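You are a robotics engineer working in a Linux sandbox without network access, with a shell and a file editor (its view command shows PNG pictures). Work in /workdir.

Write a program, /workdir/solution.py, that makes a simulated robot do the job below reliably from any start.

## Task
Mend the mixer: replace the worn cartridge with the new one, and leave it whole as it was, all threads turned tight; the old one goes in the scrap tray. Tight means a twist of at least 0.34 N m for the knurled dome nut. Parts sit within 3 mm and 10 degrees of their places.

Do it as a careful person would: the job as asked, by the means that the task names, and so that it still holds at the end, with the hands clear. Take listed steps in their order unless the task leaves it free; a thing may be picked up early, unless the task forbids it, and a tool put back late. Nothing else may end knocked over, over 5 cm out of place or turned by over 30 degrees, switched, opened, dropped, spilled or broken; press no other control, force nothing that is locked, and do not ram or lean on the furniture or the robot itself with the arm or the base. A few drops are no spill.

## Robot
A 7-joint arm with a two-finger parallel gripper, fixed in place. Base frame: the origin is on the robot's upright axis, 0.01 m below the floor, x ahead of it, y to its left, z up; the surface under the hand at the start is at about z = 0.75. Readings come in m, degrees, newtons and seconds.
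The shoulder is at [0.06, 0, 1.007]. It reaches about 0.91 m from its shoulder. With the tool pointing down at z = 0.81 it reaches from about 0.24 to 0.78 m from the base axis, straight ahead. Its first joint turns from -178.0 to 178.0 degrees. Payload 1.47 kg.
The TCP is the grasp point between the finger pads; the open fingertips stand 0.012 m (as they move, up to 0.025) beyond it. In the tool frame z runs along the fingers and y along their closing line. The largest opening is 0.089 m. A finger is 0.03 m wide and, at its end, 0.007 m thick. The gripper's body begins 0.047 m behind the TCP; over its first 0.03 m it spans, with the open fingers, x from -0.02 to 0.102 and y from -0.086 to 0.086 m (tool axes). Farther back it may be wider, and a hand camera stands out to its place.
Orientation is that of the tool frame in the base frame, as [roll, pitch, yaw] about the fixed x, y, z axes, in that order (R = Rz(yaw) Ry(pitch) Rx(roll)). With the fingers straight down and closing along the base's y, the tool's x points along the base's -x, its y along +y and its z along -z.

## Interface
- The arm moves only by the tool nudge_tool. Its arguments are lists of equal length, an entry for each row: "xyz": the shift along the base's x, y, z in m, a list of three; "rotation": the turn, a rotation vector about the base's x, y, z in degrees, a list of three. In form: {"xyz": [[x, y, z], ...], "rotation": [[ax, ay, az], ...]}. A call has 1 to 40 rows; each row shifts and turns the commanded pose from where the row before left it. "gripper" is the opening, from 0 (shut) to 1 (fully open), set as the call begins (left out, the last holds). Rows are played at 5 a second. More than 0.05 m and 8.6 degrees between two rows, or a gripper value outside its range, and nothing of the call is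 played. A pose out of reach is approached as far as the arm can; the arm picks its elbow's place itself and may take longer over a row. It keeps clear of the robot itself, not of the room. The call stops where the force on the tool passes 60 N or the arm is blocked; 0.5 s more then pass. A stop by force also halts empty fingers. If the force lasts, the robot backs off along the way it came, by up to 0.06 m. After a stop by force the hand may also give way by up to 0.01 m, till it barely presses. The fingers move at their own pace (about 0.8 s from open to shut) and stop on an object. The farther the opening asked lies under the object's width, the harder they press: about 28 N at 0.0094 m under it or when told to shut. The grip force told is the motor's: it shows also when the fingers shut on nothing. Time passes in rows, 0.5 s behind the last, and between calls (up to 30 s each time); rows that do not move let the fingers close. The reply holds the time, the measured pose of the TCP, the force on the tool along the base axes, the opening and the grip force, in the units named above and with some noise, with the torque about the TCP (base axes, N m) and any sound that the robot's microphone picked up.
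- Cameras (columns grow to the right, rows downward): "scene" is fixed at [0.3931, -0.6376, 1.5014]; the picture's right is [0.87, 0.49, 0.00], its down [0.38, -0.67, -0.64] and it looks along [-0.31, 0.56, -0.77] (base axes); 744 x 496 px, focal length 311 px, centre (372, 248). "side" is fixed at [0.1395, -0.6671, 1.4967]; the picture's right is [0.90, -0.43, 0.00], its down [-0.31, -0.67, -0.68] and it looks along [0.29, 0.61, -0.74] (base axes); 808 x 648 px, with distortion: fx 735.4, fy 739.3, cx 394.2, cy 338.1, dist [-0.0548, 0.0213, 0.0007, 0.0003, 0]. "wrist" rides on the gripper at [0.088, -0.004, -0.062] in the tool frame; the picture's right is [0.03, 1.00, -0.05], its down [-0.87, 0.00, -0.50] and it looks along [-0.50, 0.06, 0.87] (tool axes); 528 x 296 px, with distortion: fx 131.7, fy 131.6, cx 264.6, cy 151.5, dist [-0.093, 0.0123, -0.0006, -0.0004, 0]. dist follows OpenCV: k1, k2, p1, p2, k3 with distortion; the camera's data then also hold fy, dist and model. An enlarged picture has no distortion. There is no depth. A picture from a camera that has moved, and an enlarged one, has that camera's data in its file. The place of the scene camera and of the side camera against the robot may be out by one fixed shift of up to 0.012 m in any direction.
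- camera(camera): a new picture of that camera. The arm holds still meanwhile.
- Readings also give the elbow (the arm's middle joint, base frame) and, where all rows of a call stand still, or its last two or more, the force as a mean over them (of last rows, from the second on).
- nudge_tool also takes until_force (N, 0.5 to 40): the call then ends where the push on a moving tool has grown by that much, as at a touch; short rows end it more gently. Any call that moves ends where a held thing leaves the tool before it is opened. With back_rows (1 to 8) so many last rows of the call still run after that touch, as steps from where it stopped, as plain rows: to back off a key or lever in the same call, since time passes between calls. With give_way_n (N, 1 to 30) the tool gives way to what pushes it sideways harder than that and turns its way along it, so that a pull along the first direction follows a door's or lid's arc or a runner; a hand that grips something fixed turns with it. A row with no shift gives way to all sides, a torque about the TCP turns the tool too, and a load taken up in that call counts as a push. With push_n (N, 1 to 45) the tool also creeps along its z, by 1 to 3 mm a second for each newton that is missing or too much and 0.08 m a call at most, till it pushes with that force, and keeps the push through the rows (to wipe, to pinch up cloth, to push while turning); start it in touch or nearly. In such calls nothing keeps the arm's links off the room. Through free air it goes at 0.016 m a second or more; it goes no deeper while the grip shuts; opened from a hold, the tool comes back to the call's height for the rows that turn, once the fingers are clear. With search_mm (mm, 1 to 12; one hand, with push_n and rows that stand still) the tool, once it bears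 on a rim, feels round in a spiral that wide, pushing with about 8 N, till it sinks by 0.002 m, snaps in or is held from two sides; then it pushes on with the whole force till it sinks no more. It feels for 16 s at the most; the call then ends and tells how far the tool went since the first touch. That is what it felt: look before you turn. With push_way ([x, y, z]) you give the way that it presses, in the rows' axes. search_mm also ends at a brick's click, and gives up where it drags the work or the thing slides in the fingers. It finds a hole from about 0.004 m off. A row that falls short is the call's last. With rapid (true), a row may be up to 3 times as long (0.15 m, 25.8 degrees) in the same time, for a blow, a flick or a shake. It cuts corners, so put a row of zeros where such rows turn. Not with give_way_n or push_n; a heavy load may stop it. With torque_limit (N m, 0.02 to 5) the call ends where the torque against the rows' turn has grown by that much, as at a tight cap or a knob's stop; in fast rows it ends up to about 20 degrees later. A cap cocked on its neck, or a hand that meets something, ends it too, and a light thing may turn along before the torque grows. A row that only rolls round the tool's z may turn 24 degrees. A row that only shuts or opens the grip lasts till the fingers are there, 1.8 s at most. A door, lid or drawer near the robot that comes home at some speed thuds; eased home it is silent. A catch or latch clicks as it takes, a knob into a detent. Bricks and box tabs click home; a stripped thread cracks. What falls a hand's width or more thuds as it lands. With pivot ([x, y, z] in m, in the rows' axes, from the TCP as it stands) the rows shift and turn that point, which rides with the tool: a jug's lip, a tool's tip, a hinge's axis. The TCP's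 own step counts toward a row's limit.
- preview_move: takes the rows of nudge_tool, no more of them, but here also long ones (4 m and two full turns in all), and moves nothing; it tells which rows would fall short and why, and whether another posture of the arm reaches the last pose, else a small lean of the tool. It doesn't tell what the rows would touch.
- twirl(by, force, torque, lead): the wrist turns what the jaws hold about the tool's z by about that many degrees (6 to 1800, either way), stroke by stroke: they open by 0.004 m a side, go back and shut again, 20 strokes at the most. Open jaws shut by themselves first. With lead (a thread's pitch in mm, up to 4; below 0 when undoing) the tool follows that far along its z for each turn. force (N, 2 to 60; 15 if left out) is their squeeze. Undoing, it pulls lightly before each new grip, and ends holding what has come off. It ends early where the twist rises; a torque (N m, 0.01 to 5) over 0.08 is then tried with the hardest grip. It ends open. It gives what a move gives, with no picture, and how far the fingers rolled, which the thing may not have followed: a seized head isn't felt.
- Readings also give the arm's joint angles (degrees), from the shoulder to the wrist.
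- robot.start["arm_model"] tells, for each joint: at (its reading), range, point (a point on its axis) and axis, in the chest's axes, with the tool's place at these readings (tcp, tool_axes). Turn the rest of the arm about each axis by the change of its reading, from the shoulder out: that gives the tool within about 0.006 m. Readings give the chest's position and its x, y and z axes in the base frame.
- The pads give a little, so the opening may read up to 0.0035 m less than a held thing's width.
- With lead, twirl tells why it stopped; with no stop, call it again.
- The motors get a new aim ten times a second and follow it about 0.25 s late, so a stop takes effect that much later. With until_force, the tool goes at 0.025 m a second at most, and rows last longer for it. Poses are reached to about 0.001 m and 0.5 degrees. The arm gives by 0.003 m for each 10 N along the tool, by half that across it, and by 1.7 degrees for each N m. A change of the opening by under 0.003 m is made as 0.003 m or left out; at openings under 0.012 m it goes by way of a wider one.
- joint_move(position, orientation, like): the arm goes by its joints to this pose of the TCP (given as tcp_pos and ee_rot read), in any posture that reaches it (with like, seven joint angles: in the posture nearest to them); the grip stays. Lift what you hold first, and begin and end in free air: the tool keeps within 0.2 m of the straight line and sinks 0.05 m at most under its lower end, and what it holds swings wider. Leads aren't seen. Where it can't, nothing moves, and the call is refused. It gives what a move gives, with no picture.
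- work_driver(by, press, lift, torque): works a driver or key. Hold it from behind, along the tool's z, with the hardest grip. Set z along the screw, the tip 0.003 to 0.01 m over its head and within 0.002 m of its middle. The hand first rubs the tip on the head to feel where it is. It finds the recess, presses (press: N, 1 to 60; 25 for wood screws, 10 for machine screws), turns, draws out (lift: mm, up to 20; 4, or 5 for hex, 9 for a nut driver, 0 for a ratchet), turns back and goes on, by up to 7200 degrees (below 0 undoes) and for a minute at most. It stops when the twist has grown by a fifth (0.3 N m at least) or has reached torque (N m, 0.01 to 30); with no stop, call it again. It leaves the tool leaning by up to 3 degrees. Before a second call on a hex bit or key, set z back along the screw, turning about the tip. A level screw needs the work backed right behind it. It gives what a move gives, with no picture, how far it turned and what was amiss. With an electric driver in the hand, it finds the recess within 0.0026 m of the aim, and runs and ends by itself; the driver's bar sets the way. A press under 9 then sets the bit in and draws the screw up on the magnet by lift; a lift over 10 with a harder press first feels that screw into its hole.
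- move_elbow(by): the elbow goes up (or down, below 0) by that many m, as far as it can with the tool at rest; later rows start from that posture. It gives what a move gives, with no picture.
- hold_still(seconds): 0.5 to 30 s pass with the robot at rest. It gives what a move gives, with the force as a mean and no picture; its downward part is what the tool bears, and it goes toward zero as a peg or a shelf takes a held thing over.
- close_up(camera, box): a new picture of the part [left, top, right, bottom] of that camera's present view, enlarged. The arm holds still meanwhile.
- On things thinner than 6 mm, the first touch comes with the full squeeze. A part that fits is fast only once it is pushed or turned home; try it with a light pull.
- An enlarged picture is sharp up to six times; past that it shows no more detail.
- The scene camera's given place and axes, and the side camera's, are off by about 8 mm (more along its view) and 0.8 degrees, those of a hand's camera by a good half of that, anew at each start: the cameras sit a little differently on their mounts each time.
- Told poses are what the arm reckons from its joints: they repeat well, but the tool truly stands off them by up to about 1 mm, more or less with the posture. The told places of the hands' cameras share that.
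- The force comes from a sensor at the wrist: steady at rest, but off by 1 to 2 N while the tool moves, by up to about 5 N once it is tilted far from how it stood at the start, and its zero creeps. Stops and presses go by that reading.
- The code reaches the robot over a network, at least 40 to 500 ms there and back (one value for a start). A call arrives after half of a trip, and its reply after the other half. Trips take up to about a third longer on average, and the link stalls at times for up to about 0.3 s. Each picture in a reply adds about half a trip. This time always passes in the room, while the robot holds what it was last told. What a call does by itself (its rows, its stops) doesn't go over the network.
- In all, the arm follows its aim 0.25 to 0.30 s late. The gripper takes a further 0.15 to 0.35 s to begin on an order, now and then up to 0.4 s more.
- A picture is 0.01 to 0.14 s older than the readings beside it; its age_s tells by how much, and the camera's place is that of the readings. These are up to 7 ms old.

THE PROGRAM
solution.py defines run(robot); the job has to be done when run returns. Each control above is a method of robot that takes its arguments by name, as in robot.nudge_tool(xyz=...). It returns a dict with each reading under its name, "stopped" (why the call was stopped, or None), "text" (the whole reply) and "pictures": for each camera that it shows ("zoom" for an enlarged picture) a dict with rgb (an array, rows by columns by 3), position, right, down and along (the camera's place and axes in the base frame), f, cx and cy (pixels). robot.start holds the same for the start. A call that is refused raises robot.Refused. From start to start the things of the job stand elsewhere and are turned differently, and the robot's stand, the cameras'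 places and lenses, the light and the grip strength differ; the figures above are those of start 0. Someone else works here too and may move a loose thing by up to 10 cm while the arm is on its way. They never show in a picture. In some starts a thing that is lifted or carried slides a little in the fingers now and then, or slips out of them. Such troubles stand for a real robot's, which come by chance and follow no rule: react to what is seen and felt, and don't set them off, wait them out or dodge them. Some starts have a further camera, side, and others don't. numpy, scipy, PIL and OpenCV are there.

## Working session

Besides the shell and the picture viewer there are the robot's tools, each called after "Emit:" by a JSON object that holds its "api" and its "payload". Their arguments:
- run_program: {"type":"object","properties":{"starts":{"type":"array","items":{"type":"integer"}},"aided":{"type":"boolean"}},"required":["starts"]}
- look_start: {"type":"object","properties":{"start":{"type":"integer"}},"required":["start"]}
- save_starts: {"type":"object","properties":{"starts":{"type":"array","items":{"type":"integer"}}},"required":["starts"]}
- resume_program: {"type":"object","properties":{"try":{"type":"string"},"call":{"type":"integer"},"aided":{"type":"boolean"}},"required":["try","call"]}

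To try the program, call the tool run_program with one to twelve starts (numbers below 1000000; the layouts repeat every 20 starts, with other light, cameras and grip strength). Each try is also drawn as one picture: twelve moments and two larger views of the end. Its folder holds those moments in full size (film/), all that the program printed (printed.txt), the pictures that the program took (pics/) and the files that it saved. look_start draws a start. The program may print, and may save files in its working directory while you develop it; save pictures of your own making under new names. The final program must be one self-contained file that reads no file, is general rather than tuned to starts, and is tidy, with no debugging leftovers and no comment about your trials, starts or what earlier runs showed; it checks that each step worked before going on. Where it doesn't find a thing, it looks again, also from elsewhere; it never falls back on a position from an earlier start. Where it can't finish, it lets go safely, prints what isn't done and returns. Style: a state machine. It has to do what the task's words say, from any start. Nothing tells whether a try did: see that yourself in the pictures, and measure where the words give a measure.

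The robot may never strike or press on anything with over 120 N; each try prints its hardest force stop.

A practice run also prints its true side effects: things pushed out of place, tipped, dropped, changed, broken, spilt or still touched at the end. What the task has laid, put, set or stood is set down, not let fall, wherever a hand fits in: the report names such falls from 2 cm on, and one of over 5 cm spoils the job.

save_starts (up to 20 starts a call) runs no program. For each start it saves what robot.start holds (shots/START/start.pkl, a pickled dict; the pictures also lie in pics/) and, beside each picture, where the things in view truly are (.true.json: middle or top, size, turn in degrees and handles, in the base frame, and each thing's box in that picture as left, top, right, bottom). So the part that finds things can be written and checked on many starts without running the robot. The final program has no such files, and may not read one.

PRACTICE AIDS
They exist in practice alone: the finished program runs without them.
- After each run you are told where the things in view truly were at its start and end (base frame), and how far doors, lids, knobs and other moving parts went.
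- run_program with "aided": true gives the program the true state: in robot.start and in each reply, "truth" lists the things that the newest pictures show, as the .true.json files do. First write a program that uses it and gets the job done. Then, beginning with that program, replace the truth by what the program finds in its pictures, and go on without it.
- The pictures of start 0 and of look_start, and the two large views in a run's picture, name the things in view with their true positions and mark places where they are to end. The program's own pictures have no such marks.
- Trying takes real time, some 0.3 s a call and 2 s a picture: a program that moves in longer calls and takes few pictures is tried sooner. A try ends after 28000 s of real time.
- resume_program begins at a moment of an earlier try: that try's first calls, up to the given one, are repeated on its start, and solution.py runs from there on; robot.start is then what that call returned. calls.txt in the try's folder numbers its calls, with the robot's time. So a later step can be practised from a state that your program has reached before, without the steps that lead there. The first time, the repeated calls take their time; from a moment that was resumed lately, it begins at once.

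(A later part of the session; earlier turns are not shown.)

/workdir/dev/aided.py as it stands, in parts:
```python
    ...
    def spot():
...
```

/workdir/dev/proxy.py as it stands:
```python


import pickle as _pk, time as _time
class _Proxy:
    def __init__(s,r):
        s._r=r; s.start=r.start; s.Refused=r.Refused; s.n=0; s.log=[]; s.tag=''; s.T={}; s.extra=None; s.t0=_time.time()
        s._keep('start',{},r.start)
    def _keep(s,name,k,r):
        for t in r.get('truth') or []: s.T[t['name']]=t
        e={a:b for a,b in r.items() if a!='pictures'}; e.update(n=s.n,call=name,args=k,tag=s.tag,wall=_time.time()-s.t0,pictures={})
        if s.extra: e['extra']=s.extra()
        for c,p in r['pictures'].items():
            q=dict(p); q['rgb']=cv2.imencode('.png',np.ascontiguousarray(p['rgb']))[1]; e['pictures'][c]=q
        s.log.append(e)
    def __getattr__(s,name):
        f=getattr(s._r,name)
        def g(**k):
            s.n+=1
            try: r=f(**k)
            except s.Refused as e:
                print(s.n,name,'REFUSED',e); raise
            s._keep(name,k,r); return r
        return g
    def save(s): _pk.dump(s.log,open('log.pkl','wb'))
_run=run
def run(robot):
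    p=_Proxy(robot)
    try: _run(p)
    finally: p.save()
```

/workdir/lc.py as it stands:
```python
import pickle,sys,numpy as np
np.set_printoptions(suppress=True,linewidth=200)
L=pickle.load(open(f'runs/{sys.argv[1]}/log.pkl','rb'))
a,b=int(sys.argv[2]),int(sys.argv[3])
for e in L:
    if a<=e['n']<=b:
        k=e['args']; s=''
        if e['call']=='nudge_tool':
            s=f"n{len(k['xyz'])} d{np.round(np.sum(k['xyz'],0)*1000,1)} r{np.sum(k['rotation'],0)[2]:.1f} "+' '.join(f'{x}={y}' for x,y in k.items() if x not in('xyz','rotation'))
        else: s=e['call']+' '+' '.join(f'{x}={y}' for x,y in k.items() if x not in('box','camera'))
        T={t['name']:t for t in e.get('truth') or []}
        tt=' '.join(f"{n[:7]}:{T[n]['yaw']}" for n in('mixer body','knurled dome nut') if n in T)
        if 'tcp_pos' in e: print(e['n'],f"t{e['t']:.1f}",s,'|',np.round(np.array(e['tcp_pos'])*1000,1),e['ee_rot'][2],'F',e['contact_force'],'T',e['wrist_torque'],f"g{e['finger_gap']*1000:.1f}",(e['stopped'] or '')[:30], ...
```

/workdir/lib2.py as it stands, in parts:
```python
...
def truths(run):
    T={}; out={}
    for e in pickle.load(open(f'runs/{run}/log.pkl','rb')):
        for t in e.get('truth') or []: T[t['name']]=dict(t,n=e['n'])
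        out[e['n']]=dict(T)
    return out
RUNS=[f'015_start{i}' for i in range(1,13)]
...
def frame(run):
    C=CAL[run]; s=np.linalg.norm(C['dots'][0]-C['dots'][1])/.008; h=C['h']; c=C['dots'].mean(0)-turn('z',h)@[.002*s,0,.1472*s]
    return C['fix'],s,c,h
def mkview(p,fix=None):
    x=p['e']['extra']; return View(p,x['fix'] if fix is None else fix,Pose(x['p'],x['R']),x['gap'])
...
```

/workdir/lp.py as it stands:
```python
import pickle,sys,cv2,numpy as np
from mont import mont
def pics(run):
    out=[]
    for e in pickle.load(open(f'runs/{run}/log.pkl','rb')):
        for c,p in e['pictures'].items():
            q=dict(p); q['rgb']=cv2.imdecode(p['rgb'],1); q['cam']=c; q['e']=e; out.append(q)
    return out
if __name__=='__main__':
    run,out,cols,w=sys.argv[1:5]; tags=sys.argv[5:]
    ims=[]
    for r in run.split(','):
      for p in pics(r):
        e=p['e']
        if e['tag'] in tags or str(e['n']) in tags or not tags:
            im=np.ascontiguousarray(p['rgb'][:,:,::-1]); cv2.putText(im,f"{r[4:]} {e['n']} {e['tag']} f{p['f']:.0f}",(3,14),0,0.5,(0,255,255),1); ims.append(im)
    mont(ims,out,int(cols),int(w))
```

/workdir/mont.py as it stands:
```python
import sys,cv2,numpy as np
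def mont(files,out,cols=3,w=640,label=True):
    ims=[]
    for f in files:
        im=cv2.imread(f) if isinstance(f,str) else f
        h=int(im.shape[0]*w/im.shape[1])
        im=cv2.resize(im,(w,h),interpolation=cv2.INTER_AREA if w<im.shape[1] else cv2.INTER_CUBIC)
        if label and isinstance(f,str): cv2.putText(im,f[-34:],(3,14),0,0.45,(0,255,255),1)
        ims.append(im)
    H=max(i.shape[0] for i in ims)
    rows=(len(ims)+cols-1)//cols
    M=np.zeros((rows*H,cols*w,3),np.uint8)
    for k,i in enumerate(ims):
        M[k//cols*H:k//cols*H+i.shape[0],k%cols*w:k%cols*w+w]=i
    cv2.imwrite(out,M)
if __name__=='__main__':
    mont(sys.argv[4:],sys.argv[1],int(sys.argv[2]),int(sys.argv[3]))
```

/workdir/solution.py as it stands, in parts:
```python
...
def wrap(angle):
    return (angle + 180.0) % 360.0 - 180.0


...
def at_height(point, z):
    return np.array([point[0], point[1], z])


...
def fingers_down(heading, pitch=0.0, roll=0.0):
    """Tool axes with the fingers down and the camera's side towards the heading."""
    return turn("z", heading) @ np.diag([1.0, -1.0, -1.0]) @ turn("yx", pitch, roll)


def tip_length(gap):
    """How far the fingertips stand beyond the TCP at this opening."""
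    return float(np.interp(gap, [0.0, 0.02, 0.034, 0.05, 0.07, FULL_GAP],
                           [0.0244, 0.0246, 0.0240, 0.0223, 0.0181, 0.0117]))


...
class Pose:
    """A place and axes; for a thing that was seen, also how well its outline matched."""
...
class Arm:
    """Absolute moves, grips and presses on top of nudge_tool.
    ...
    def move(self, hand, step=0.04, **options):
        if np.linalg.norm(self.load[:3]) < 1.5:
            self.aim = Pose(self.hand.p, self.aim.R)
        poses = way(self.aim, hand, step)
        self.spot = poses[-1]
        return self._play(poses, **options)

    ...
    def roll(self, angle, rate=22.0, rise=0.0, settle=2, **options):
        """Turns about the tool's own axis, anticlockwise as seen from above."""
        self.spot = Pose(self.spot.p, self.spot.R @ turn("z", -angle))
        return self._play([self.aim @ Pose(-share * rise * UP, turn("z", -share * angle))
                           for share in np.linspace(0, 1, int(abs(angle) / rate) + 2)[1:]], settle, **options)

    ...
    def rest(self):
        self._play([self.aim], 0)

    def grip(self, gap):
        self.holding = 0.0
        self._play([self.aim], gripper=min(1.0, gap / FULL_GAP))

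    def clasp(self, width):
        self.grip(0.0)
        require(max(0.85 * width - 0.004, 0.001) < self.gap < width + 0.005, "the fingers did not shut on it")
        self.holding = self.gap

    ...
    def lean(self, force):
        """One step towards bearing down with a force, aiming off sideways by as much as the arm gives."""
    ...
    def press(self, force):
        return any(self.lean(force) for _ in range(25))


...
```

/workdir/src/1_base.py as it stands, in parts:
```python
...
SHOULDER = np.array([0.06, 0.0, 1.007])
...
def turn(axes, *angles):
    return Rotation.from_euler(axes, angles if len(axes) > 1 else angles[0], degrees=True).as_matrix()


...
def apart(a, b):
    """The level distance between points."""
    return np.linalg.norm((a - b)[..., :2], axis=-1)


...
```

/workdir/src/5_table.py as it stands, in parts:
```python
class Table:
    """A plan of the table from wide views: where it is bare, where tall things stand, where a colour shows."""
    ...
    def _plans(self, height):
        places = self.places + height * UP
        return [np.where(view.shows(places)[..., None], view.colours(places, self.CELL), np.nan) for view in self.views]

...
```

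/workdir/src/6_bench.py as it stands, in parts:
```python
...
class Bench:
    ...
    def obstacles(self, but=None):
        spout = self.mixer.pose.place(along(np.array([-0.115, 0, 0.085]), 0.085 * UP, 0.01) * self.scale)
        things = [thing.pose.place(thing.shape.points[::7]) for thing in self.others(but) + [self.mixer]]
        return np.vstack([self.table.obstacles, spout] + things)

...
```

```bash
cd /workdir && sed -n 1,11p dev/aided.py | cut -c1-240; grep -n "tighten" -A22 dev/aided.py | cut -c1-240; grep -n "screw'" -A14 dev/aided.py | tail -18 | cut -c1-240; python3 lc.py 015_start1 226 290 | cut -c1-190
```

```text
def press(a, P, R, n=7):
    u = turn('z', azimuth(a.p))[:, 0]; k = 0.00055 * (reach(a.p) / 0.37) ** 1.0
    for i in range(n):
        e = P * UP - a.force
        if abs(e[2]) < 2.5 and np.hypot(e[0], e[1]) < 2.5: break
        e[2] = np.clip(e[2], -15, 10 if i == 0 else 15)
        d = -(0.00017 * at_height(e, 0) + 0.0002 * e[2] * u + UP * (k * e[2] + 0.00015 * (e @ u)))
        a.shift(d, step=0.003, settle=3)

142:        robot.tag = 'tighten'; a.roll(15 - wrap(a.heading - az)); zoom(c + 0.1 * s * UP, 0.05, 'tighten'); c = at_height(foot('knurled dome nut'), z0)
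143-        a.move(at_height(c, z0 + (0.083 + 0.0205) * s + 0.0012 + tip_length(0.94 * D)), settle=2); a.tare(); p0 = a.aim_p; t0 = a.torque[2]
144-        a.grip(0); press(a, 38, R)
145-        for i in range(12):
146-            a.roll(-3, rate=1.5); tm = a.torque[2] - t0; ts = []
147-            for j in range(6 if tm > 0.25 else 1): a.rest(1); ts.append(a.torque[2] - t0)
148-            print('  tq', round(tm, 2), np.round(np.mean(ts), 2), np.round(np.std(ts), 2), a.force.round(0), a.gap)
149-            if (np.mean(ts) > 0.45 and len(ts) > 1) or a.force[2] < 25: break
150-        a.move(p0, step=0.005); a.grip(0.075); a.move(c + 0.17 * s * UP, fingers_down(h), settle=2); zoom(c + 0.1 * s * UP, 0.05, 'nut_on2'); zoom(c + 0.045 * s * UP, 0.09, 'board'); a.move(at_height(c, hi))
151-        # lever on
152-        f, hl = lever(); a.move(at_height(f, hi), fingers_down(hl), settle=2); zoom(f, 0.13, 'lever_wide'); f, hl = lever()
153-        a.move(f + 0.08 * UP, fingers_down(hl), settle=2); zoom(f + 0.025 * UP, 0.05, 'lever'); f, hl = lever()
154-        a.move(f + 0.08 * UP, fingers_down(hl)); down(f + gl * UP, None); a.grip(0); zoom(a.p, 0.04, 'lever_hand2')
155-        c, h = axis(); c = at_height(foot('new cartridge'), z0); carry(c, fingers_down(h), 'lever'); a.move(c + (0.142 * s + gl) * UP, settle=2); zoom(a.p, 0.04, 'lever_hand3'); held('lever')
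156-        robot.tag = 'lever_on'; print('lever', T['mixer lever']['tilt']); a.tare(); a.shift(-0.03 * UP, step=0.002, until_force=4)
157-        if a.p[2] - gl - z0 > 0.127 * s: print('search'); a.move(a.aim_p, settle=8, push_n=10, search_mm=4); a._sync()
158-        a.rest(); press(a, 10, R, 3)
159-        a.grip(0.065); a.move(c + (0.16 * s + 0.0245) * UP); a.grip(0); a.tare(); a.shift(-0.025 * UP, step=0.002, until_force=3); a.rest(); press(a, 35, R, 5)
160-        a.move(c + 0.19 * s * UP, gap=1, settle=3); zoom(c + 0.14 * s * UP, 0.04, 'end'); a.move(at_height(c, 1.05))
161-    except StopIteration: pass
162-    print(a.sounds, 'wall', round(robot.log[-1]['wall']))
110-        robot.tag = 'worn'; f = foot('worn cartridge'); gc = 0.048 * s + 0.0245; h = T['worn cartridge']['yaw'] + 90
111-        down(f + gc * UP, fingers_down(h), 0.035); a.tare(); a.grip(0); zoom(a.p - 0.035 * UP, 0.04, 'worn_hand0')
--
135:        robot.tag = 'screw'; a.move(c + (0.14 * s + gn) * UP, settle=2); a.shift(at_height(foot('new cartridge') - foot('knurled dome nut'), 0), settle=2); a.tare(); held('nut'); a.shift(-0.06 * s * UP, step=0.004, until_force=3); z = a
136-        for i in range(7):
137-            a.move(at_height(c, z - 0.002), settle=2)
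138-            done = not a.roll(-270, rise=-0.0011, rate=7, torque_limit=0.15); z = a.p[2]
139-            a.grip(D + 0.012)
140-            if done: break
141-            a.roll(135 - wrap(a.heading - az)); a.move(at_height(c, z)); a.grip(0)
142-        robot.tag = 'tighten'; a.roll(15 - wrap(a.heading - az)); zoom(c + 0.1 * s * UP, 0.05, 'tighten'); c = at_height(foot('knurled dome nut'), z0)
143-        a.move(at_height(c, z0 + (0.083 + 0.0205) * s + 0.0012 + tip_length(0.94 * D)), settle=2); a.tare(); p0 = a.aim_p; t0 = a.torque[2]
144-        a.grip(0); press(a, 38, R)
145-        for i in range(12):
146-            a.roll(-3, rate=1.5); tm = a.torque[2] - t0; ts = []
147-            for j in range(6 if tm > 0.25 else 1): a.rest(1); ts.append(a.torque[2] - t0)
148-            print('  tq', round(tm, 2), np.round(np.mean(ts), 2), np.round(np.std(ts), 2), a.force.round(0), a.gap)
149-            if (np.mean(ts) > 0.45 and len(ts) > 1) or a.force[2] < 25: break
226 t436.3 n13 d[0. 0. 0.] r270.0  | [474.9 -77.7 851.1] 124.6 F [-0.1, -0.1, 0.0] T [0.0, 0.01, 0.02] g66.1   mixer b:-68.0 knurled:-75.0
227 t437.3 n1 d[0.  0.  1.8] r0.0  | [474.8 -77.7 853.2] 124.4 F [-0.3, -0.2, -0.3] T [0.02, -0.04, 0.03] g66.1   mixer b:-68.0 knurled:-75.0
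228 t439.7 n2 d[0. 0. 0.] r0.0 gripper=0.0 | [475.2 -77.4 853.4] 124.4 F [0.0, 0.2, -0.1] T [-0.12, -0.02, 0.03] g53.6   mixer b:-68.0 knurled:-75.0
229 t441.1 n3 d[ 0.  0. -2.] r0.0  | [475.2 -77.4 853.4] 124.4 F [-2.6, 0.6, 4.3] T [-0.02, 0.05, 0.04] g53.6   mixer b:-68.0 knurled:-75.0
230 t445.9 n39 d[ 0.   0.  -1.1] r-270.0 torque_limit=0.15 | [476.2 -77.8 852.4] -4.3 F [0.2, -0.9, 0.3] T [0.23, 0.04, -0.09] g53.6 stopped in row 21: the torque   mixer b:-68.0 knurled:159
231 t447.8 n2 d[0. 0. 0.] r0.0 gripper=0.7405405405405405 | [476.2 -77.8 852.4] -4.2 F [-0.1, -0.2, 0.3] T [0.03, -0.02, 0.03] g66.1   mixer b:-68.0 knurled:160.0
232 t448.9 n1 d[0. 0. 0.] r8.7  | [476.1 -77.9 852.4] 4.4 F [-0.1, -0.4, 0.0] T [0.05, -0.01, 0.02] g66.1   mixer b:-68.0 knurled:160.0
234 t450.7 n3 d[-0.2 -0.2 22.4] r0.0  | [476.3 -77.8 875.6] 4.3 F [-0.3, -0.2, 0.2] T [0.01, -0.04, 0.02] g66.1   mixer b:-68.0 knurled:160.0
235 t453.5 n2 d[0. 0. 0.] r0.0 gripper=0.0 | [476.2 -77.6 875.5] 4.6 F [-0.4, 0.1, 0.0] T [-0.07, -0.05, 0.03] g51.9   mixer b:-68.0 knurled:160.0
236 t455.6 n6 d[-1.9  0.4 -6.3] r0.0  | [476.1 -77.6 875.5] 4.6 F [-4.0, 1.2, 13.2] T [0.02, 0.11, -0.09] g51.9   mixer b:-68.0 knurled:160.0
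237 t457.8 n7 d[ -3.6   0.8 -10. ] r0.0  | [475.8 -77.5 875.3] 4.4 F [-5.7, -0.5, 28.7] T [0.16, 0.09, -0.03] g51.9   mixer b:-68.0 knurled:160.0
238 t459.9 n6 d[-2.8  0.3 -7.1] r0.0  | [475.7 -77.4 873.2] 4.4 F [-4.4, 0.6, 35.8] T [0.21, 0.03, -0.05] g52.8   mixer b:-68.0 knurled:160.0
239 t461.6 n4 d[-1.2  0.2 -2.4] r0.0  | [475.6 -77.4 873.2] 4.4 F [-3.8, 1.0, 38.4] T [0.28, 0.08, -0.1] g52.8   mixer b:-68.0 knurled:160.0
240 t463.2 n4 d[-0.5  0.2 -0.4] r0.0  | [475.5 -77.4 873.1] 4.5 F [-3.1, -0.3, 39.6] T [0.54, 0.09, 0.11] g52.8   mixer b:-68.0 knurled:160.0
241 t464.9 n4 d[-0.3  0.   0.2] r0.0  | [475.6 -77.4 873.1] 4.6 F [-2.0, -1.0, 37.4] T [0.3, 0.05, -0.03] g52.8   mixer b:-68.0 knurled:160.0
242 t466.1 n2 d[0. 0. 0.] r-3.0  | [475.5 -77.4 873.1] 2.2 F [-2.4, 0.3, 37.8] T [0.2, 0.04, 0.36] g53.1   mixer b:-68.0 knurled:158.0
243 t467.2 n1 d[0. 0. 0.] r0.0  | [475.5 -77.5 873. ] 1.9 F [-2.2, -0.5, 37.6] T [0.48, 0.05, 0.21] g53.1   mixer b:-68.0 knurled:157.0
244 t468.2 n1 d[0. 0. 0.] r0.0  | [475.5 -77.5 873. ] 1.8 F [-2.1, -0.7, 37.3] T [0.12, 0.05, -0.04] g53.1   mixer b:-68.0 knurled:157.0
245 t469.3 n1 d[0. 0. 0.] r0.0  | [475.5 -77.5 873. ] 1.8 F [-2.2, -0.3, 37.6] T [0.56, 0.01, 0.33] g53.1   mixer b:-68.0 knurled:157.0
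246 t470.4 n1 d[0. 0. 0.] r0.0  | [475.5 -77.5 873. ] 1.8 F [-2.0, 0.1, 37.4] T [0.29, 0.0, 0.19] g53.1   mixer b:-68.0 knurled:157.0
247 t471.4 n1 d[0. 0. 0.] r0.0  | [475.5 -77.5 873. ] 1.8 F [-2.1, -0.6, 37.2] T [0.14, 0.0, -0.07] g53.1   mixer b:-68.0 knurled:157.0
248 t472.5 n1 d[0. 0. 0.] r0.0  | [475.5 -77.5 873. ] 1.8 F [-2.1, -0.7, 37.1] T [0.26, 0.06, -0.02] g53.1   mixer b:-68.0 knurled:157.0
249 t473.9 n2 d[0. 0. 0.] r-3.0  | [475.5 -77.4 873. ] -0.5 F [-2.4, -0.9, 37.7] T [-0.12, 0.01, 0.24] g53.1   mixer b:-68.0 knurled:155.0
250 t474.9 n1 d[0. 0. 0.] r0.0  | [475.5 -77.4 872.9] -0.8 F [-2.3, 0.4, 37.5] T [0.08, -0.01, 0.42] g53.1   mixer b:-68.0 knurled:155.0
251 t476.1 n2 d[0. 0. 0.] r-3.0  | [475.6 -77.4 872.9] -3.1 F [-2.3, -0.9, 37.6] T [0.29, 0.02, 0.71] g53.1   mixer b:-68.0 knurled:152.0
252 t477.2 n1 d[0. 0. 0.] r0.0  | [475.6 -77.5 872.9] -3.5 F [-2.4, -0.9, 37.4] T [-0.07, 0.06, 0.44] g53.1   mixer b:-68.0 knurled:152.0
253 t478.3 n1 d[0. 0. 0.] r0.0  | [475.6 -77.4 872.9] -3.7 F [-2.1, -1.3, 37.3] T [-0.04, 0.05, 0.23] g53.1   mixer b:-68.0 knurled:152.0
254 t479.4 n1 d[0. 0. 0.] r0.0  | [475.6 -77.4 872.9] -3.8 F [-2.2, -1.0, 37.3] T [-0.18, 0.05, 0.05] g53.1   mixer b:-68.0 knurled:152.0
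255 t480.5 n1 d[0. 0. 0.] r0.0  | [475.6 -77.4 872.8] -3.9 F [-2.3, 0.2, 37.2] T [-0.07, -0.04, 0.34] g53.1   mixer b:-68.0 knurled:152.0
256 t481.6 n1 d[0. 0. 0.] r0.0  | [475.6 -77.4 872.8] -4.0 F [-2.6, -1.0, 38.0] T [0.53, 0.04, 0.29] g53.1   mixer b:-68.0 knurled:152.0
257 t482.6 n1 d[0. 0. 0.] r0.0  | [475.6 -77.4 872.8] -4.1 F [-2.0, 0.1, 37.3] T [0.31, 0.02, 0.37] g53.1   mixer b:-68.0 knurled:152.0
258 t483.9 n2 d[0. 0. 0.] r-3.0  | [475.8 -77.4 872.9] -6.0 F [-2.7, -1.3, 37.7] T [0.13, -0.03, 0.69] g52.8   mixer b:-68.0 knurled:151.0
259 t484.9 n1 d[0. 0. 0.] r0.0  | [475.9 -77.4 872.9] -6.4 F [-2.3, -1.4, 37.1] T [-0.03, 0.01, 0.29] g52.8   mixer b:-68.0 knurled:151.0
260 t485.9 n1 d[0. 0. 0.] r0.0  | [475.9 -77.4 872.9] -6.7 F [-2.2, -1.1, 37.7] T [0.43, -0.01, 0.46] g52.8   mixer b:-68.0 knurled:151.0
261 t486.9 n1 d[0. 0. 0.] r0.0  | [475.9 -77.5 872.9] -6.9 F [-1.9, -0.5, 37.4] T [0.4, 0.02, 0.51] g52.8   mixer b:-68.0 knurled:151.0
262 t488.0 n1 d[0. 0. 0.] r0.0  | [476.  -77.5 872.9] -7.0 F [-2.4, -0.1, 37.7] T [0.35, 0.0, 0.55] g52.8   mixer b:-68.0 knurled:151.0
263 t489.0 n1 d[0. 0. 0.] r0.0  | [476.  -77.5 872.9] -7.1 F [-2.5, 0.4, 37.9] T [0.18, -0.01, 0.41] g52.8   mixer b:-68.0 knurled:151.0
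264 t490.0 n1 d[0. 0. 0.] r0.0  | [476.  -77.5 872.9] -7.2 F [-2.5, 0.2, 37.7] T [0.34, -0.02, 0.4] g52.8   mixer b:-68.0 knurled:151.0
265 t491.3 n2 d[0. 0. 0.] r-3.0  | [476.4 -77.7 873.4] -9.4 F [-2.2, -1.2, 37.7] T [0.09, 0.01, 0.54] g52.5   mixer b:-68.0 knurled:151.0
266 t492.3 n1 d[0. 0. 0.] r0.0  | [476.4 -77.7 873.4] -9.6 F [-2.4, -1.2, 37.7] T [0.21, -0.01, 0.45] g52.5   mixer b:-68.0 knurled:151.0
267 t493.4 n1 d[0. 0. 0.] r0.0  | [476.4 -77.7 873.4] -9.7 F [-2.4, -1.1, 37.9] T [0.04, 0.0, 0.27] g52.5   mixer b:-68.0 knurled:151.0
268 t494.4 n1 d[0. 0. 0.] r0.0  | [476.4 -77.8 873.4] -9.9 F [-2.2, -0.2, 38.0] T [-0.01, -0.04, 0.35] g52.5   mixer b:-68.0 knurled:150.0
269 t495.4 n1 d[0. 0. 0.] r0.0  | [476.4 -77.8 873.5] -10.1 F [-2.5, -0.6, 38.4] T [0.56, -0.01, 0.47] g52.5   mixer b:-68.0 knurled:150.0
270 t496.5 n1 d[0. 0. 0.] r0.0  | [476.4 -77.8 873.5] -10.2 F [-2.4, -0.8, 37.7] T [-0.32, 0.01, -0.21] g52.5   mixer b:-68.0 knurled:150.0
271 t497.6 n1 d[0. 0. 0.] r0.0  | [476.4 -77.8 873.5] -10.3 F [-2.4, -1.2, 37.9] T [-0.04, 0.02, -0.14] g52.5   mixer b:-68.0 knurled:150.0
272 t498.8 n2 d[0. 0. 0.] r-3.0  | [475.7 -77.9 873.6] -12.8 F [-2.3, -1.5, 38.9] T [0.12, 0.05, 0.48] g51.6   mixer b:-68.0 knurled:150.0
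273 t500.1 n1 d[0. 0. 0.] r0.0  | [475.7 -78.  873.6] -12.9 F [-3.4, 0.3, 39.5] T [0.18, 0.03, 0.45] g51.6   mixer b:-68.0 knurled:150.0
274 t501.1 n1 d[0. 0. 0.] r0.0  | [475.8 -78.  873.7] -13.1 F [-3.2, -0.5, 39.6] T [0.2, 0.06, 0.18] g51.6   mixer b:-68.0 knurled:150.0
275 t502.1 n1 d[0. 0. 0.] r0.0  | [475.8 -78.  873.7] -13.3 F [-3.0, 0.3, 39.6] T [0.36, 0.04, 0.41] g51.6   mixer b:-68.0 knurled:150.0
276 t503.2 n1 d[0. 0. 0.] r0.0  | [475.8 -78.  873.7] -13.4 F [-3.2, -0.6, 39.6] T [0.46, 0.04, 0.17] g51.6   mixer b:-68.0 knurled:150.0
277 t504.3 n1 d[0. 0. 0.] r0.0  | [475.9 -78.  873.7] -13.4 F [-3.0, 0.6, 39.5] T [0.33, 0.05, 0.27] g51.6   mixer b:-68.0 knurled:150.0
278 t505.3 n1 d[0. 0. 0.] r0.0  | [475.9 -78.  873.7] -13.5 F [-3.2, -0.6, 39.6] T [0.39, 0.05, 0.03] g51.6   mixer b:-68.0 knurled:150.0
279 t506.6 n2 d[0. 0. 0.] r-3.0  | [476.2 -78.2 873.8] -15.0 F [-0.6, -2.3, 37.7] T [0.19, 0.15, 0.71] g51.6   mixer b:-68.0 knurled:150.0
280 t507.7 n1 d[0. 0. 0.] r0.0  | [476.2 -78.2 873.8] -15.2 F [-1.2, -2.2, 38.0] T [0.18, 0.12, 0.6] g51.6   mixer b:-68.0 knurled:150.0
281 t508.7 n1 d[0. 0. 0.] r0.0  | [476.2 -78.2 873.8] -15.4 F [-1.2, -2.0, 37.9] T [0.41, 0.01, 0.76] g51.6   mixer b:-68.0 knurled:150.0
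282 t509.8 n1 d[0. 0. 0.] r0.0  | [476.1 -78.2 873.8] -15.6 F [-1.4, -2.5, 38.1] T [0.12, 0.12, 0.33] g51.6   mixer b:-68.0 knurled:150.0
283 t510.9 n1 d[0. 0. 0.] r0.0  | [476.1 -78.2 873.8] -15.7 F [-1.0, -2.0, 37.9] T [0.55, 0.01, 0.63] g51.6   mixer b:-68.0 knurled:150.0
284 t511.9 n1 d[0. 0. 0.] r0.0  | [476.1 -78.2 873.8] -15.9 F [-1.0, -1.2, 38.0] T [0.33, 0.05, 0.52] g51.6   mixer b:-68.0 knurled:150.0
285 t513.0 n1 d[0. 0. 0.] r0.0  | [476.1 -78.2 873.8] -15.9 F [-1.5, -2.1, 38.1] T [0.49, -0.08, 0.37] g51.6   mixer b:-68.0 knurled:150.0
286 t515.0 n6 d[10.3 -1.9 26. ] r0.0  | [476.6 -78.1 874.1] -16.2 F [2.2, -2.3, 0.0] T [0.19, -0.19, 0.2] g51.3   mixer b:-68.0 knurled:149.0
287 t516.9 n2 d[0. 0. 0.] r0.0 gripper=0.8445945945945945 | [476.7 -78.1 875.1] -16.2 F [-0.3, -0.7, 0.2] T [0.1, -0.03, 0.01] g74.8   mixer b:-68.0 knurled:149.0
288 t519.1 n7 d[ 0.   0.  47.5] r38.6  | [476.  -77.5 922.5] 22.3 F [-0.3, -0.8, 0.0] T [0.1, -0.04, 0.02] g74.8   mixer b:-68.0 knurled:149.0
```

```bash
cd /workdir
cat > dev/x1.py <<'E'

def run(robot):
    robot.tag='x'
    a=Arm(robot); T=robot.T; robot.camera(camera='wrist')
    a.rest()
    s=T['knurled dome nut']['size'][0]/0.052 if 0 else a.gap/0.0518
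    D=0.052*s; z0=T['mixer body']['foot_top_z'][0]
    def rel(): return f"{T['knurled dome nut']['yaw']-T['mixer body']['yaw']:.0f}/{T['mixer body']['yaw']:.0f}"
    def regrip(w,tips,wd=1):
        a.grip(D+0.012); a.zero,a.load=a.zero+a.load,np.zeros(6)
        c=np.array(T['knurled dome nut']['centre']); a.roll(w-a.wrist)
        a.move(Pose(at_height(c,z0+tips*s+tip_length(D*wd)),fingers_down(a.spot.heading)),0.005); a.clasp(D)
    def steps(d,n,push,rests=3):
        out=[]
        for i in range(n):
            a.roll(d,5,settle=0); t=[a.load[5]]
            for j in range(rests): a.rest(); t.append(a.load[5])
            out.append(f"{rel()} lag{wrap(a.hand.heading-a.aim.heading):.1f} {np.round(t,2)} F{a.load[2]:.0f} z{a.hand.p[2]*1000:.1f} g{a.gap*1000:.1f}")
            if a.load[2]<push-3: a.lean(push)
        open('x.txt','a').write('\n'.join(out)+'\n\n')
    regrip(135,0.0875); a.roll(-105,7)
    regrip(15,0.092); a.press(10); steps(-1.5,26,10); steps(1.5,14,10); a.press(0)
    regrip(15,0.1067+0.0025,0.94); a.press(28); steps(-1.5,22,28); steps(1.5,14,28); a.press(0)
    a.grip(0.075)
E
cat > mkx.sh <<'E'
#!/bin/sh
cd /workdir; cat src/*.py "$@" dev/proxy.py > solution.py; python3 -c "import solution"
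E
chmod +x mkx.sh; ./mkx.sh dev/x1.py
```

```text
(no output)
```

Emit:
{"api": "resume_program", "payload": {"try": "018_start1", "call": 285, "aided": true}}

```text
start 1: the program ran to its end; ended at 1038 s after 338 calls; force stops 0; side effects: the hand isn't clear of fct nut; picture: runs/019_start1/film.png
truly, at the start (base frame, m): mixer body middle [0.447, -0.091, 0.789], turned -68.0 degrees; new cartridge middle [0.408, 0.158, 0.78], turned -97.0 degrees; knurled dome nut middle [0.479, -0.078, 0.847], turned -121.0 degrees; mixer lever middle [0.447, -0.09, 0.884], turned -68.0 degrees; fct scrap top [0.424, -0.403, 0.744], turned -70.0 degrees; scrap tray middle [0.424, -0.403, 0.751], turned -70.0 degrees
truly, at the end (base frame, m): mixer body middle [0.477, -0.11, 0.789], turned -2.0 degrees; new cartridge middle [0.479, -0.077, 0.847], turned -4.0 degrees; knurled dome nut middle [0.478, -0.076, 0.846], turned 157.0 degrees; mixer lever middle [0.584, -0.258, 0.759], turned -116.0 degrees; worn cartridge middle [0.424, -0.402, 0.78], turned -138.0 degrees; fct scrap top [0.424, -0.403, 0.744], turned -70.0 degrees; mixer leaflet middle [0.753, -0.044, 0.866], turned -81.0 degrees; white spares tray middle [0.435, 0.166, 0.746], turned -76.0 degrees; scrap tray middle [0.424, -0.403, 0.751], turned -70.0 degrees
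```

```bash
cd /workdir && cat runs/019_start1/x.txt
```

```text
175/-4 lag0.1 [ 0.01 -0.05 -0.02 -0.04] F9 z857.1 g52.8
174/-4 lag0.1 [ 0.03 -0.05 -0.03 -0.05] F9 z857.1 g52.8
172/-4 lag0.2 [ 0.04 -0.01 -0.04  0.02] F9 z857.1 g52.8
171/-4 lag0.1 [ 0.   -0.01 -0.02  0.01] F10 z857.1 g52.8
169/-4 lag-0.0 [-0.02  0.03 -0.03  0.03] F10 z857.1 g52.8
168/-4 lag-0.0 [-0.01 -0.04  0.04  0.03] F10 z857.1 g52.8
166/-4 lag-0.0 [-0.04  0.03 -0.02 -0.01] F10 z857.1 g52.8
164/-4 lag-0.2 [-0.01  0.04 -0.02  0.  ] F10 z857.0 g52.8
163/-4 lag0.2 [0.04 0.   0.04 0.03] F10 z857.0 g52.8
161/-4 lag-0.2 [ 0.04  0.    0.04 -0.02] F10 z857.0 g52.8
160/-4 lag-0.1 [-0.01  0.   -0.02 -0.04] F10 z857.0 g52.8
158/-4 lag-0.1 [-0.02  0.02 -0.05  0.02] F10 z857.0 g52.8
157/-4 lag-0.3 [-0.05  0.   -0.07  0.04] F10 z857.0 g52.8
156/-4 lag0.2 [ 0.02 -0.1  -0.09  0.  ] F10 z857.0 g52.8
154/-4 lag-0.0 [-0.07 -0.09 -0.09  0.11] F10 z856.8 g52.8
153/-4 lag0.1 [-0.11 -0.02  0.03 -0.13] F8 z856.8 g52.8
151/-4 lag-0.0 [0.34 0.31 0.06 0.05] F8 z856.7 g52.8
150/-4 lag-0.1 [ 0.35  0.3   0.2  -0.25] F7 z856.5 g52.8
149/-4 lag-0.1 [0.22 0.36 0.31 0.26] F7 z855.9 g52.8
148/-4 lag0.2 [0.61 0.39 0.03 0.02] F9 z855.3 g52.8
147/-4 lag0.6 [0.66 0.53 0.48 0.46] F10 z855.1 g52.8
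146/-4 lag0.6 [0.53 0.7  0.18 0.59] F10 z854.9 g52.8
145/-4 lag0.7 [0.59 0.46 0.68 0.44] F9 z854.8 g53.1
144/-5 lag0.2 [ 0.72  0.65  0.01 -0.05] F8 z854.3 g53.1
143/-5 lag0.6 [0.78 0.6  0.23 0.14] F7 z853.6 g53.1
143/-6 lag0.3 [0.54 0.27 0.14 0.11] F5 z853.0 g53.1

143/-6 lag-0.4 [-0.09 -0.2  -0.12  0.09] F12 z852.6 g53.1
143/-6 lag-0.2 [-0.36  0.06 -0.24  0.17] F9 z852.3 g52.8
144/-6 lag-0.4 [-0.53 -0.44 -0.05 -0.26] F8 z851.3 g52.8
145/-6 lag-0.4 [-0.55 -0.48 -0.18 -0.04] F7 z851.0 g53.1
145/-5 lag-0.6 [-0.42 -0.1   0.13 -0.45] F7 z850.9 g53.1
145/-4 lag-0.6 [-0.83 -0.7  -0.52 -0.2 ] F12 z850.9 g53.1
146/-3 lag-0.7 [-0.89 -0.68 -0.6  -0.52] F12 z850.9 g53.1
147/-3 lag-1.1 [-0.62 -0.69 -0.33 -0.24] F13 z850.9 g53.1
148/-3 lag-0.6 [-0.65 -0.45 -0.31 -0.4 ] F12 z851.0 g53.1
149/-2 lag-0.4 [-0.63 -0.52 -0.08 -0.11] F12 z851.0 g53.1
151/-2 lag-0.4 [-0.58 -0.44 -0.45  0.16] F12 z851.1 g53.1
152/-2 lag-0.2 [-0.47 -0.23 -0.07 -0.26] F12 z851.1 g53.1
154/-2 lag-0.1 [-0.38 -0.03  0.15 -0.12] F12 z851.1 g53.1
156/-2 lag-0.0 [-0.49 -0.24 -0.04  0.1 ] F12 z851.1 g53.1

154/-2 lag-0.0 [ 0.12  0.05 -0.05 -0.1 ] F26 z875.7 g51.9
153/-2 lag0.1 [0.19 0.05 0.01 0.05] F26 z875.6 g51.9
152/-2 lag0.1 [0.28 0.13 0.22 0.19] F26 z875.5 g51.9
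150/-2 lag0.5 [0.38 0.33 0.26 0.26] F26 z875.4 g51.9
150/-2 lag0.5 [0.39 0.37 0.3  0.25] F25 z875.1 g52.5
149/-2 lag0.5 [0.39 0.3  0.23 0.22] F23 z874.6 g52.5
149/-2 lag0.3 [0.21 0.19 0.18 0.17] F29 z873.7 g52.8
149/-2 lag-0.0 [ 0.4   0.46 -0.01  0.28] F28 z873.0 g53.1
148/-2 lag0.1 [ 0.32  0.35 -0.25  0.31] F29 z873.0 g53.1
147/-2 lag0.2 [ 0.42  0.28  0.4  -0.34] F29 z873.1 g53.1
146/-2 lag0.1 [ 0.57  0.35  0.41 -0.32] F28 z873.2 g52.8
146/-2 lag-0.0 [ 0.71  0.56  0.25 -0.29] F28 z873.3 g52.8
146/-2 lag-0.0 [ 0.49  0.04  0.26 -0.4 ] F29 z873.4 g52.5
146/-2 lag-0.1 [ 0.39  0.05 -0.13  0.07] F27 z873.5 g52.5
146/-2 lag-0.1 [ 0.5   0.11 -0.1  -0.13] F28 z873.8 g51.9
146/-2 lag-0.3 [ 0.31 -0.03 -0.3   0.06] F28 z874.0 g51.6
146/-2 lag0.2 [ 0.21  0.37  0.27 -0.18] F29 z874.0 g51.3
145/-2 lag0.4 [ 0.62  0.31  0.54 -0.02] F29 z874.0 g51.3
145/-2 lag0.4 [0.78 0.64 0.2  0.19] F29 z873.9 g51.6
144/-2 lag0.7 [0.87 0.22 0.14 0.17] F29 z873.8 g51.6
143/-2 lag1.2 [0.92 0.85 0.72 0.61] F27 z873.8 g51.6
142/-2 lag1.4 [0.98 0.84 0.73 0.74] F27 z873.8 g51.6

142/-2 lag0.2 [0.18 0.29 0.02 0.36] F28 z873.8 g51.6
142/-2 lag-0.4 [-0.35 -0.06 -0.38  0.28] F28 z873.9 g51.3
142/-2 lag-0.6 [-0.59 -0.31 -0.15 -0.4 ] F30 z874.0 g51.3
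143/-2 lag-0.6 [-0.74 -0.62 -0.73 -0.08] F30 z874.0 g51.6
145/-2 lag-0.4 [-0.57 -0.51 -0.58  0.14] F30 z874.0 g51.6
146/-2 lag-0.3 [-0.76 -0.3  -0.18  0.16] F30 z874.0 g51.6
148/-2 lag-0.2 [-0.6  -0.31 -0.14  0.11] F30 z874.0 g51.6
150/-2 lag-0.1 [-0.07  0.07  0.28  0.17] F30 z874.0 g51.3
151/-2 lag-0.0 [-0.01 -0.18  0.14  0.15] F30 z874.0 g51.3
153/-2 lag-0.0 [-0.23 -0.06 -0.03 -0.04] F30 z874.0 g51.3
155/-2 lag0.1 [-0.16  0.09  0.   -0.06] F30 z874.0 g51.3
156/-2 lag-0.1 [-0.02  0.07 -0.08  0.03] F30 z874.0 g51.3
157/-2 lag-0.0 [-0.08 -0.07 -0.04  0.02] F30 z874.0 g51.3
159/-2 lag-0.0 [-0.06  0.01 -0.06 -0.02] F30 z874.0 g51.3
```

```bash
cd /workdir
cat > moved.py <<'E'
import pickle,sys,numpy as np
np.set_printoptions(suppress=True,linewidth=200)
def go(run,names=('mixer leaflet','white spares tray','scrap tray','mixer body')):
    L=pickle.load(open(f'runs/{run}/log.pkl','rb')); last={}
    for e in L:
        for t in e.get('truth') or []:
            n=t['name']
            if n in ('new cartridge','worn cartridge','knurled dome nut','mixer lever','fct scrap'): continue
            c=np.array(t.get('centre') or t['top']); y=t.get('yaw',0)
            if n in last and (np.linalg.norm(c-last[n][0])>0.004 or abs((y-last[n][1]+180)%360-180)>3):
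                print(run,e['n'],'(since',last[n][2],')',n,np.round((c-last[n][0])*1000),y-last[n][1],e.get('extra',{}).get('stack'),e.get('tcp_pos'),e.get('ee_rot'))
                last[n]=(c,y,e['n'])
            if n not in last: last[n]=(c,y,e['n'])
            last[n]=last[n][:2]+(e['n'],)
for r in sys.argv[1:]: go(r.replace('runs/',''))
E
python3 moved.py 018_start0; python3 lc.py 018_start0 614 619 | cut -c1-250
```

```text
018_start0 257 (since 256 ) mixer body [ 28. -28.   0.] 81.0 ['start_nut'] [0.4267, -0.0584, 0.8615] [179.7, 0.2, 126.0]
018_start0 346 (since 342 ) mixer leaflet [10. -2.  7.] 0.0 ['tighten_nut', 'find_mixer'] [0.7364, -0.0566, 0.9676] [180.0, -0.1, 4.5]
018_start0 350 (since 347 ) mixer leaflet [-10.   2.  -7.] -1.0 ['tighten_nut', 'find_mixer'] [0.4269, -0.3887, 0.9478] [180.0, -0.2, 4.6]
018_start0 462 (since 458 ) mixer leaflet [ 8. -3.  4.] 0.0 ['screw_nut', 'find_mixer'] [0.7365, -0.0568, 0.9675] [179.9, -0.1, 4.4]
018_start0 466 (since 463 ) mixer leaflet [-6.  1. -4.] 0.0 ['screw_nut', 'find_mixer'] [0.4264, -0.3883, 0.9476] [180.0, -0.1, 4.5]
018_start0 470 (since 467 ) mixer leaflet [ 1. -6.  0.] -1.0 ['screw_nut', 'find_mixer'] [0.7436, 0.0498, 0.9469] [179.9, -0.1, 4.5]
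018_start0 643 (since 642 ) mixer body [-1. -1.  0.] -4.0 ['start_nut', 'pull'] [0.427, -0.06, 0.8566] [179.7, 0.1, -7.8]
018_start0 669 (since 668 ) mixer body [-3.  2.  0.] -4.0 ['start_nut', 'pull'] [0.4266, -0.0597, 0.8575] [-179.8, -0.1, -7.9]
018_start0 695 (since 694 ) mixer body [-2.  0.  1.] -4.0 ['start_nut', 'pull'] [0.4269, -0.0599, 0.8574] [-179.7, -0.1, -7.7]
018_start0 713 (since 712 ) mixer body [-1.  1.  0.] -4.0 ['start_nut', 'pull'] [0.4272, -0.0597, 0.8578] [-179.7, -0.2, -7.9]
018_start0 735 (since 734 ) mixer body [-3.  1.  0.] -4.0 ['start_nut', 'pull'] [0.4271, -0.0597, 0.8582] [-179.7, -0.2, -7.9]
018_start0 741 (since 740 ) mixer body [-3.  1.  0.] -5.0 ['start_nut', 'pull'] [0.4266, -0.0599, 0.858] [-179.7, -0.4, -8.0]
018_start0 753 (since 752 ) mixer body [-2.  2.  0.] -5.0 ['start_nut', 'pull'] [0.4261, -0.0599, 0.8584] [-179.7, -0.4, -7.9]
018_start0 759 (since 758 ) mixer body [-2.  1.  0.] -5.0 ['start_nut', 'pull'] [0.4275, -0.0597, 0.8581] [-179.9, -0.2, -7.9]
018_start0 843 (since 842 ) mixer body [ 0. -2. -1.] 4.0 ['start_nut', 'pull'] [0.426, -0.0608, 0.8575] [179.7, -0.1, -19.1]
018_start0 1101 (since 1100 ) mixer body [1. 1. 1.] -4.0 ['start_nut', 'pull'] [0.4277, -0.0612, 0.8589] [-179.8, -0.1, -15.5]
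614 t1281.7 n25 d[ 216.9 -876.1   -0.5] r0.0  | [ 533.4 -494.7  946.8] 4.5 F [-0.3, -0.7, -0.5] T [0.09, -0.07, -0.04] g88.8   mixer b:-5.0 knurled:-46.0
616 t1284.7 n8 d[-216.8   -3.9    0.9] r0.0  | [ 316.9 -498.5  948.1] 4.6 F [-0.2, -0.9, -0.5] T [0.12, -0.07, -0.04] g88.8   mixer b:-5.0 knurled:-46.0
618 t1290.9 n25 d[381.1 747.   -0.4] r0.0  | [703.4 230.5 947.5] 4.5 F [0.0, -0.7, -0.5] T [0.1, -0.04, -0.04] g88.8   mixer b:-5.0 knurled:-46.0
619 t1292.1 n3 d[0. 0. 0.] r0.0 gripper=1.0 | [703.3 230.6 947.8] 4.5 F [0.0, -0.7, -0.4] T [0.09, -0.03, -0.04] g88.8   mixer b:-5.0 knurled:-46.0
```

```bash
cd /workdir && cat lib2.py | cut -c1-200; cat t_map.py | cut -c1-200; python3 - <<'E'
import pickle
for r in ('018_start0','018_start1','015_start3'):
    L=pickle.load(open(f'/workdir/runs/{r}/log.pkl','rb')); T={}
    for e in L[:60]:
        for t in e.get('truth') or []: T.setdefault(t['name'],t)
    for n in T:
        if 'leaf' in n or r=='018_start0': print(r,{k:v for k,v in T[n].items() if k!='box'})
E
```

```text
import glob,pickle,os,time,sys
for f in sorted(glob.glob('/workdir/src/*.py')): exec(compile(open(f).read(),f,'exec'))
from lp import pics
from mont import mont
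np.set_printoptions(suppress=True,linewidth=200,precision=2)
def truths(run):
    T={}; out={}
    for e in pickle.load(open(f'runs/{run}/log.pkl','rb')):
        for t in e.get('truth') or []: T[t['name']]=dict(t,n=e['n'])
        out[e['n']]=dict(T)
    return out
RUNS=[f'015_start{i}' for i in range(1,13)]
CAL=pickle.load(open('/workdir/cal.pkl','rb'))
def frame(run):
    C=CAL[run]; s=np.linalg.norm(C['dots'][0]-C['dots'][1])/.008; h=C['h']; c=C['dots'].mean(0)-turn('z',h)@[.002*s,0,.1472*s]
    return C['fix'],s,c,h
def mkview(p,fix=None):
    x=p['e']['extra']; return View(p,x['fix'] if fix is None else fix,Pose(x['p'],x['R']),x['gap'])
def draw(v,shape,pose,text='',k=1):
    im=cv2.resize(np.ascontiguousarray(v.picture['rgb'][:,:,::-1]),None,fx=k,fy=k,interpolation=cv2.INTER_CUBIC)
    pts=pose.place(shape.points[shape.outline(pose.own(v.eye.p))]); pts=pts[v.shows(pts)]
    for q in v.project(pts): cv2.circle(im,tuple(int(round(((a+.5)*k-.5)*8)) for a in q),5,(255,0,255),-1,cv2.LINE_AA,3)
    cv2.putText(im,text,(3,18),0,.6,(0,255,255),2); return im
from lib2 import *
for r in RUNS:
    fix,s,c,h=frame(r); V=[mkview(p,fix) for p in pics(r) if p['e']['tag']=='survey']; T=truths(r)[10]
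    t=Table(V,c); b=t.patches(blueness,.035,.035); rd=t.patches(redness,.11,0.005)
    print(r,apart(np.array(b),np.array(T['new cartridge']['centre']))*1000,apart(np.array(rd),np.array(T['fct scrap']['top']))*1000,(t.room>.07).mean().round(3))
018_start0 {'name': 'mixer body', 'centre': [0.395, -0.061, 0.795], 'size': [0.165, 0.151, 0.09], 'yaw': -86.0, 'tilt': 0, 'foot_top_z': [0.75, 0.84]}
018_start0 {'name': 'new cartridge', 'centre': [0.449, 0.137, 0.787], 'size': [0.034, 0.036, 0.066], 'yaw': 7.0, 'tilt': 0, 'foot_top_z': [0.754, 0.82]}
018_start0 {'name': 'knurled dome nut', 'centre': [0.427, -0.059, 0.849], 'size': [0.051, 0.051, 0.031], 'yaw': -109.0, 'tilt': 0, 'foot_top_z': [0.834, 0.865]}
018_start0 {'name': 'mixer lever', 'centre': [0.395, -0.061, 0.884], 'size': [0.041, 0.104, 0.035], 'yaw': -86.0, 'tilt': 0, 'foot_top_z': [0.866, 0.901]}
018_start0 {'name': 'fct scrap', 'top': [0.37, -0.351, 0.754], 'size': [0.118, 0.13], 'yaw': -113.0}
018_start0 {'name': 'white spares tray', 'centre': [0.46, 0.155, 0.756], 'size': [0.117, 0.117, 0.013], 'yaw': -126.0, 'tilt': 0, 'foot_top_z': [0.75, 0.762]}
018_start0 {'name': 'mixer leaflet', 'centre': [0.711, -0.19, 0.878], 'size': [0.406, 0.186, 0.257], 'yaw': -97.0, 'tilt': 0, 'foot_top_z': [0.75, 1.006]}
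018_start0 {'name': 'green t-shirt', 'centre': [0.666, 0.28, 0.785], 'corners': [[0.769, 0.209, 0.751], [0.716, 0.359, 0.76], [0.567, 0.361, 0.752], [0.621, 0.189, 0.756]], 'top_z': 0.879, 'own_corners': [[0.587, 0.295, 0.753], [0.665, 0.303, 0.751], [0.671, 0.18, 0.751], [0.616, 0.359, 0.752]], 'lies_open': 0.17, 'neck': [0.752, 0.216, 0.751]}
018_start0 {'name': 'scrap tray', 'centre': [0.37, -0.351, 0.761], 'size': [0.124, 0.136, 0.024], 'yaw': -113.0, 'tilt': 0, 'foot_top_z': [0.75, 0.773]}
018_start1 {'name': 'mixer leaflet', 'centre': [0.753, -0.044, 0.866], 'size': [0.396, 0.182, 0.25], 'yaw': -81.0, 'tilt': 0, 'foot_top_z': [0.741, 0.991]}
015_start3 {'name': 'mixer leaflet', 'centre': [0.76, 0.084, 0.865], 'size': [0.409, 0.187, 0.258], 'yaw': -76.0, 'tilt': 0, 'foot_top_z': [0.736, 0.994]}
```

```bash
cd /workdir && cat > t_obs.py <<'E'
from lib2 import *
from scipy.spatial import cKDTree
ims=[]
for r in RUNS+['018_start0','018_start1']:
    if r[:3]=='015':
        fix,s,c,h=frame(r); V=[mkview(p,fix) for p in pics(r) if p['e']['tag']=='survey']
    else:
        P=[p for p in pics(r) if p['e']['tag']=='survey_table' and p['e']['call']=='camera']; V=[mkview(p) for p in P]
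        c=[p for p in pics(r) if 'mixer' in p['e'].get('extra',{})][0]['e']['extra']['mixer'][0]
    T=truths(r)[33]; t=Table(V,c); L=T['mixer leaflet']; R=turn('z',L['yaw']+90); tree=cKDTree(t.obstacles[:,:2])
    rows=[]
    for d in (0.0,0.06,0.12):
        q=np.array(L['centre'])+np.array([[d-L['size'][1]/2,y*L['size'][0]/2,0] for y in (-1,-.7,0,.7,1)])@R.T
        dist,i=tree.query(q[:,:2]); rows.append(np.round(np.where(dist<.01,t.obstacles[i,2]-t.z,-dist)*100).astype(int))
    print(r,'mixer r %.2f'%apart(c,SHOULDER),'front %.2f'%(apart(np.array(L['centre']),SHOULDER)-L['size'][1]/2),*rows)
    if r in('018_start0','015_start3','015_start7'):
        im=np.nan_to_num(np.nanmean(t._plans(0.0),0))[:,:,::-1].astype(np.uint8).copy()
        for o in t.obstacles:
            ij=((o-t.places[0,0])/t.CELL)[:2].round().astype(int); im[ij[0],ij[1]]=(0,255,0) if o[2]-t.z<.15 else (0,0,255)
        q=np.array(L['centre'])+np.array([[x*L['size'][1]/2,y*L['size'][0]/2,0] for x,y in ((-1,-1),(1,-1),(1,1),(-1,1))])@R.T
        cv2.polylines(im,[((q-t.places[0,0])/t.CELL)[:,1::-1].round().astype(np.int32)],True,(255,0,255),1); ims.append(im[::-1,::-1])
cv2.imwrite('o.png',np.hstack(ims))
E
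python3 t_obs.py 2>&1 | grep -v -i warn
```

```text
  im=np.nan_to_num(np.nanmean(t._plans(0.0),0))[:,:,::-1].astype(np.uint8).copy()
015_start1 mixer r 0.43 front 0.60 [-3  1  0  0 -3] [1 9 9 9 2] [ 1 10 19 10  2]
015_start2 mixer r 0.45 front 0.64 [-3  0  1  1 -4] [ 3 10 10  9  1] [ 9 15 19 11  2]
015_start3 mixer r 0.35 front 0.61 [-3  1  0 -1 -3] [ 1 10  9  9  1] [ 3 12 20 10  0]
015_start4 mixer r 0.49 front 0.64 [-3 -1 -1 -1 -3] [0 8 9 8 0] [ 1 11 19 10  1]
015_start5 mixer r 0.42 front 0.64 [-3 -1  0  0 -4] [ 2  9 10  9  0] [ 2 13 18 10  1]
015_start6 mixer r 0.49 front 0.64 [-4  1  0 -1 -4] [0 8 9 9 1] [ 1 10 20 10  1]
015_start7 mixer r 0.50 front 0.66 [-3  1  0  1 -3] [1 9 9 9 1] [ 1 11 19 11  1]
015_start8 mixer r 0.49 front 0.68 [-4 -1  0  1 -4] [0 7 9 8 1] [ 0 11 19  9  2]
015_start9 mixer r 0.52 front 0.68 [-4  0  0 -1 -4] [1 8 8 8 0] [ 0 11 19 11  0]
015_start10 mixer r 0.52 front 0.61 [-3  1  1 -1 -4] [1 9 9 7 1] [ 0 11 19 11  1]
015_start11 mixer r 0.64 front 0.72 [-2  2  0  0 -3] [ 1 10  9  8  1] [ 1 10 20 10  2]
015_start12 mixer r 0.66 front 0.75 [-1  0  2  2 -2] [ 5 11 10 10  1] [11 19 20 11  2]
018_start0 mixer r 0.37 front 0.59 [-2  1  1  0 -3] [ 3 10  9  9  0] [ 3 13 20 11  1]
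018_start1 mixer r 0.43 front 0.60 [-3  0 -1 -1 -3] [1 8 9 8 1] [ 1 10 19 10  2]
```

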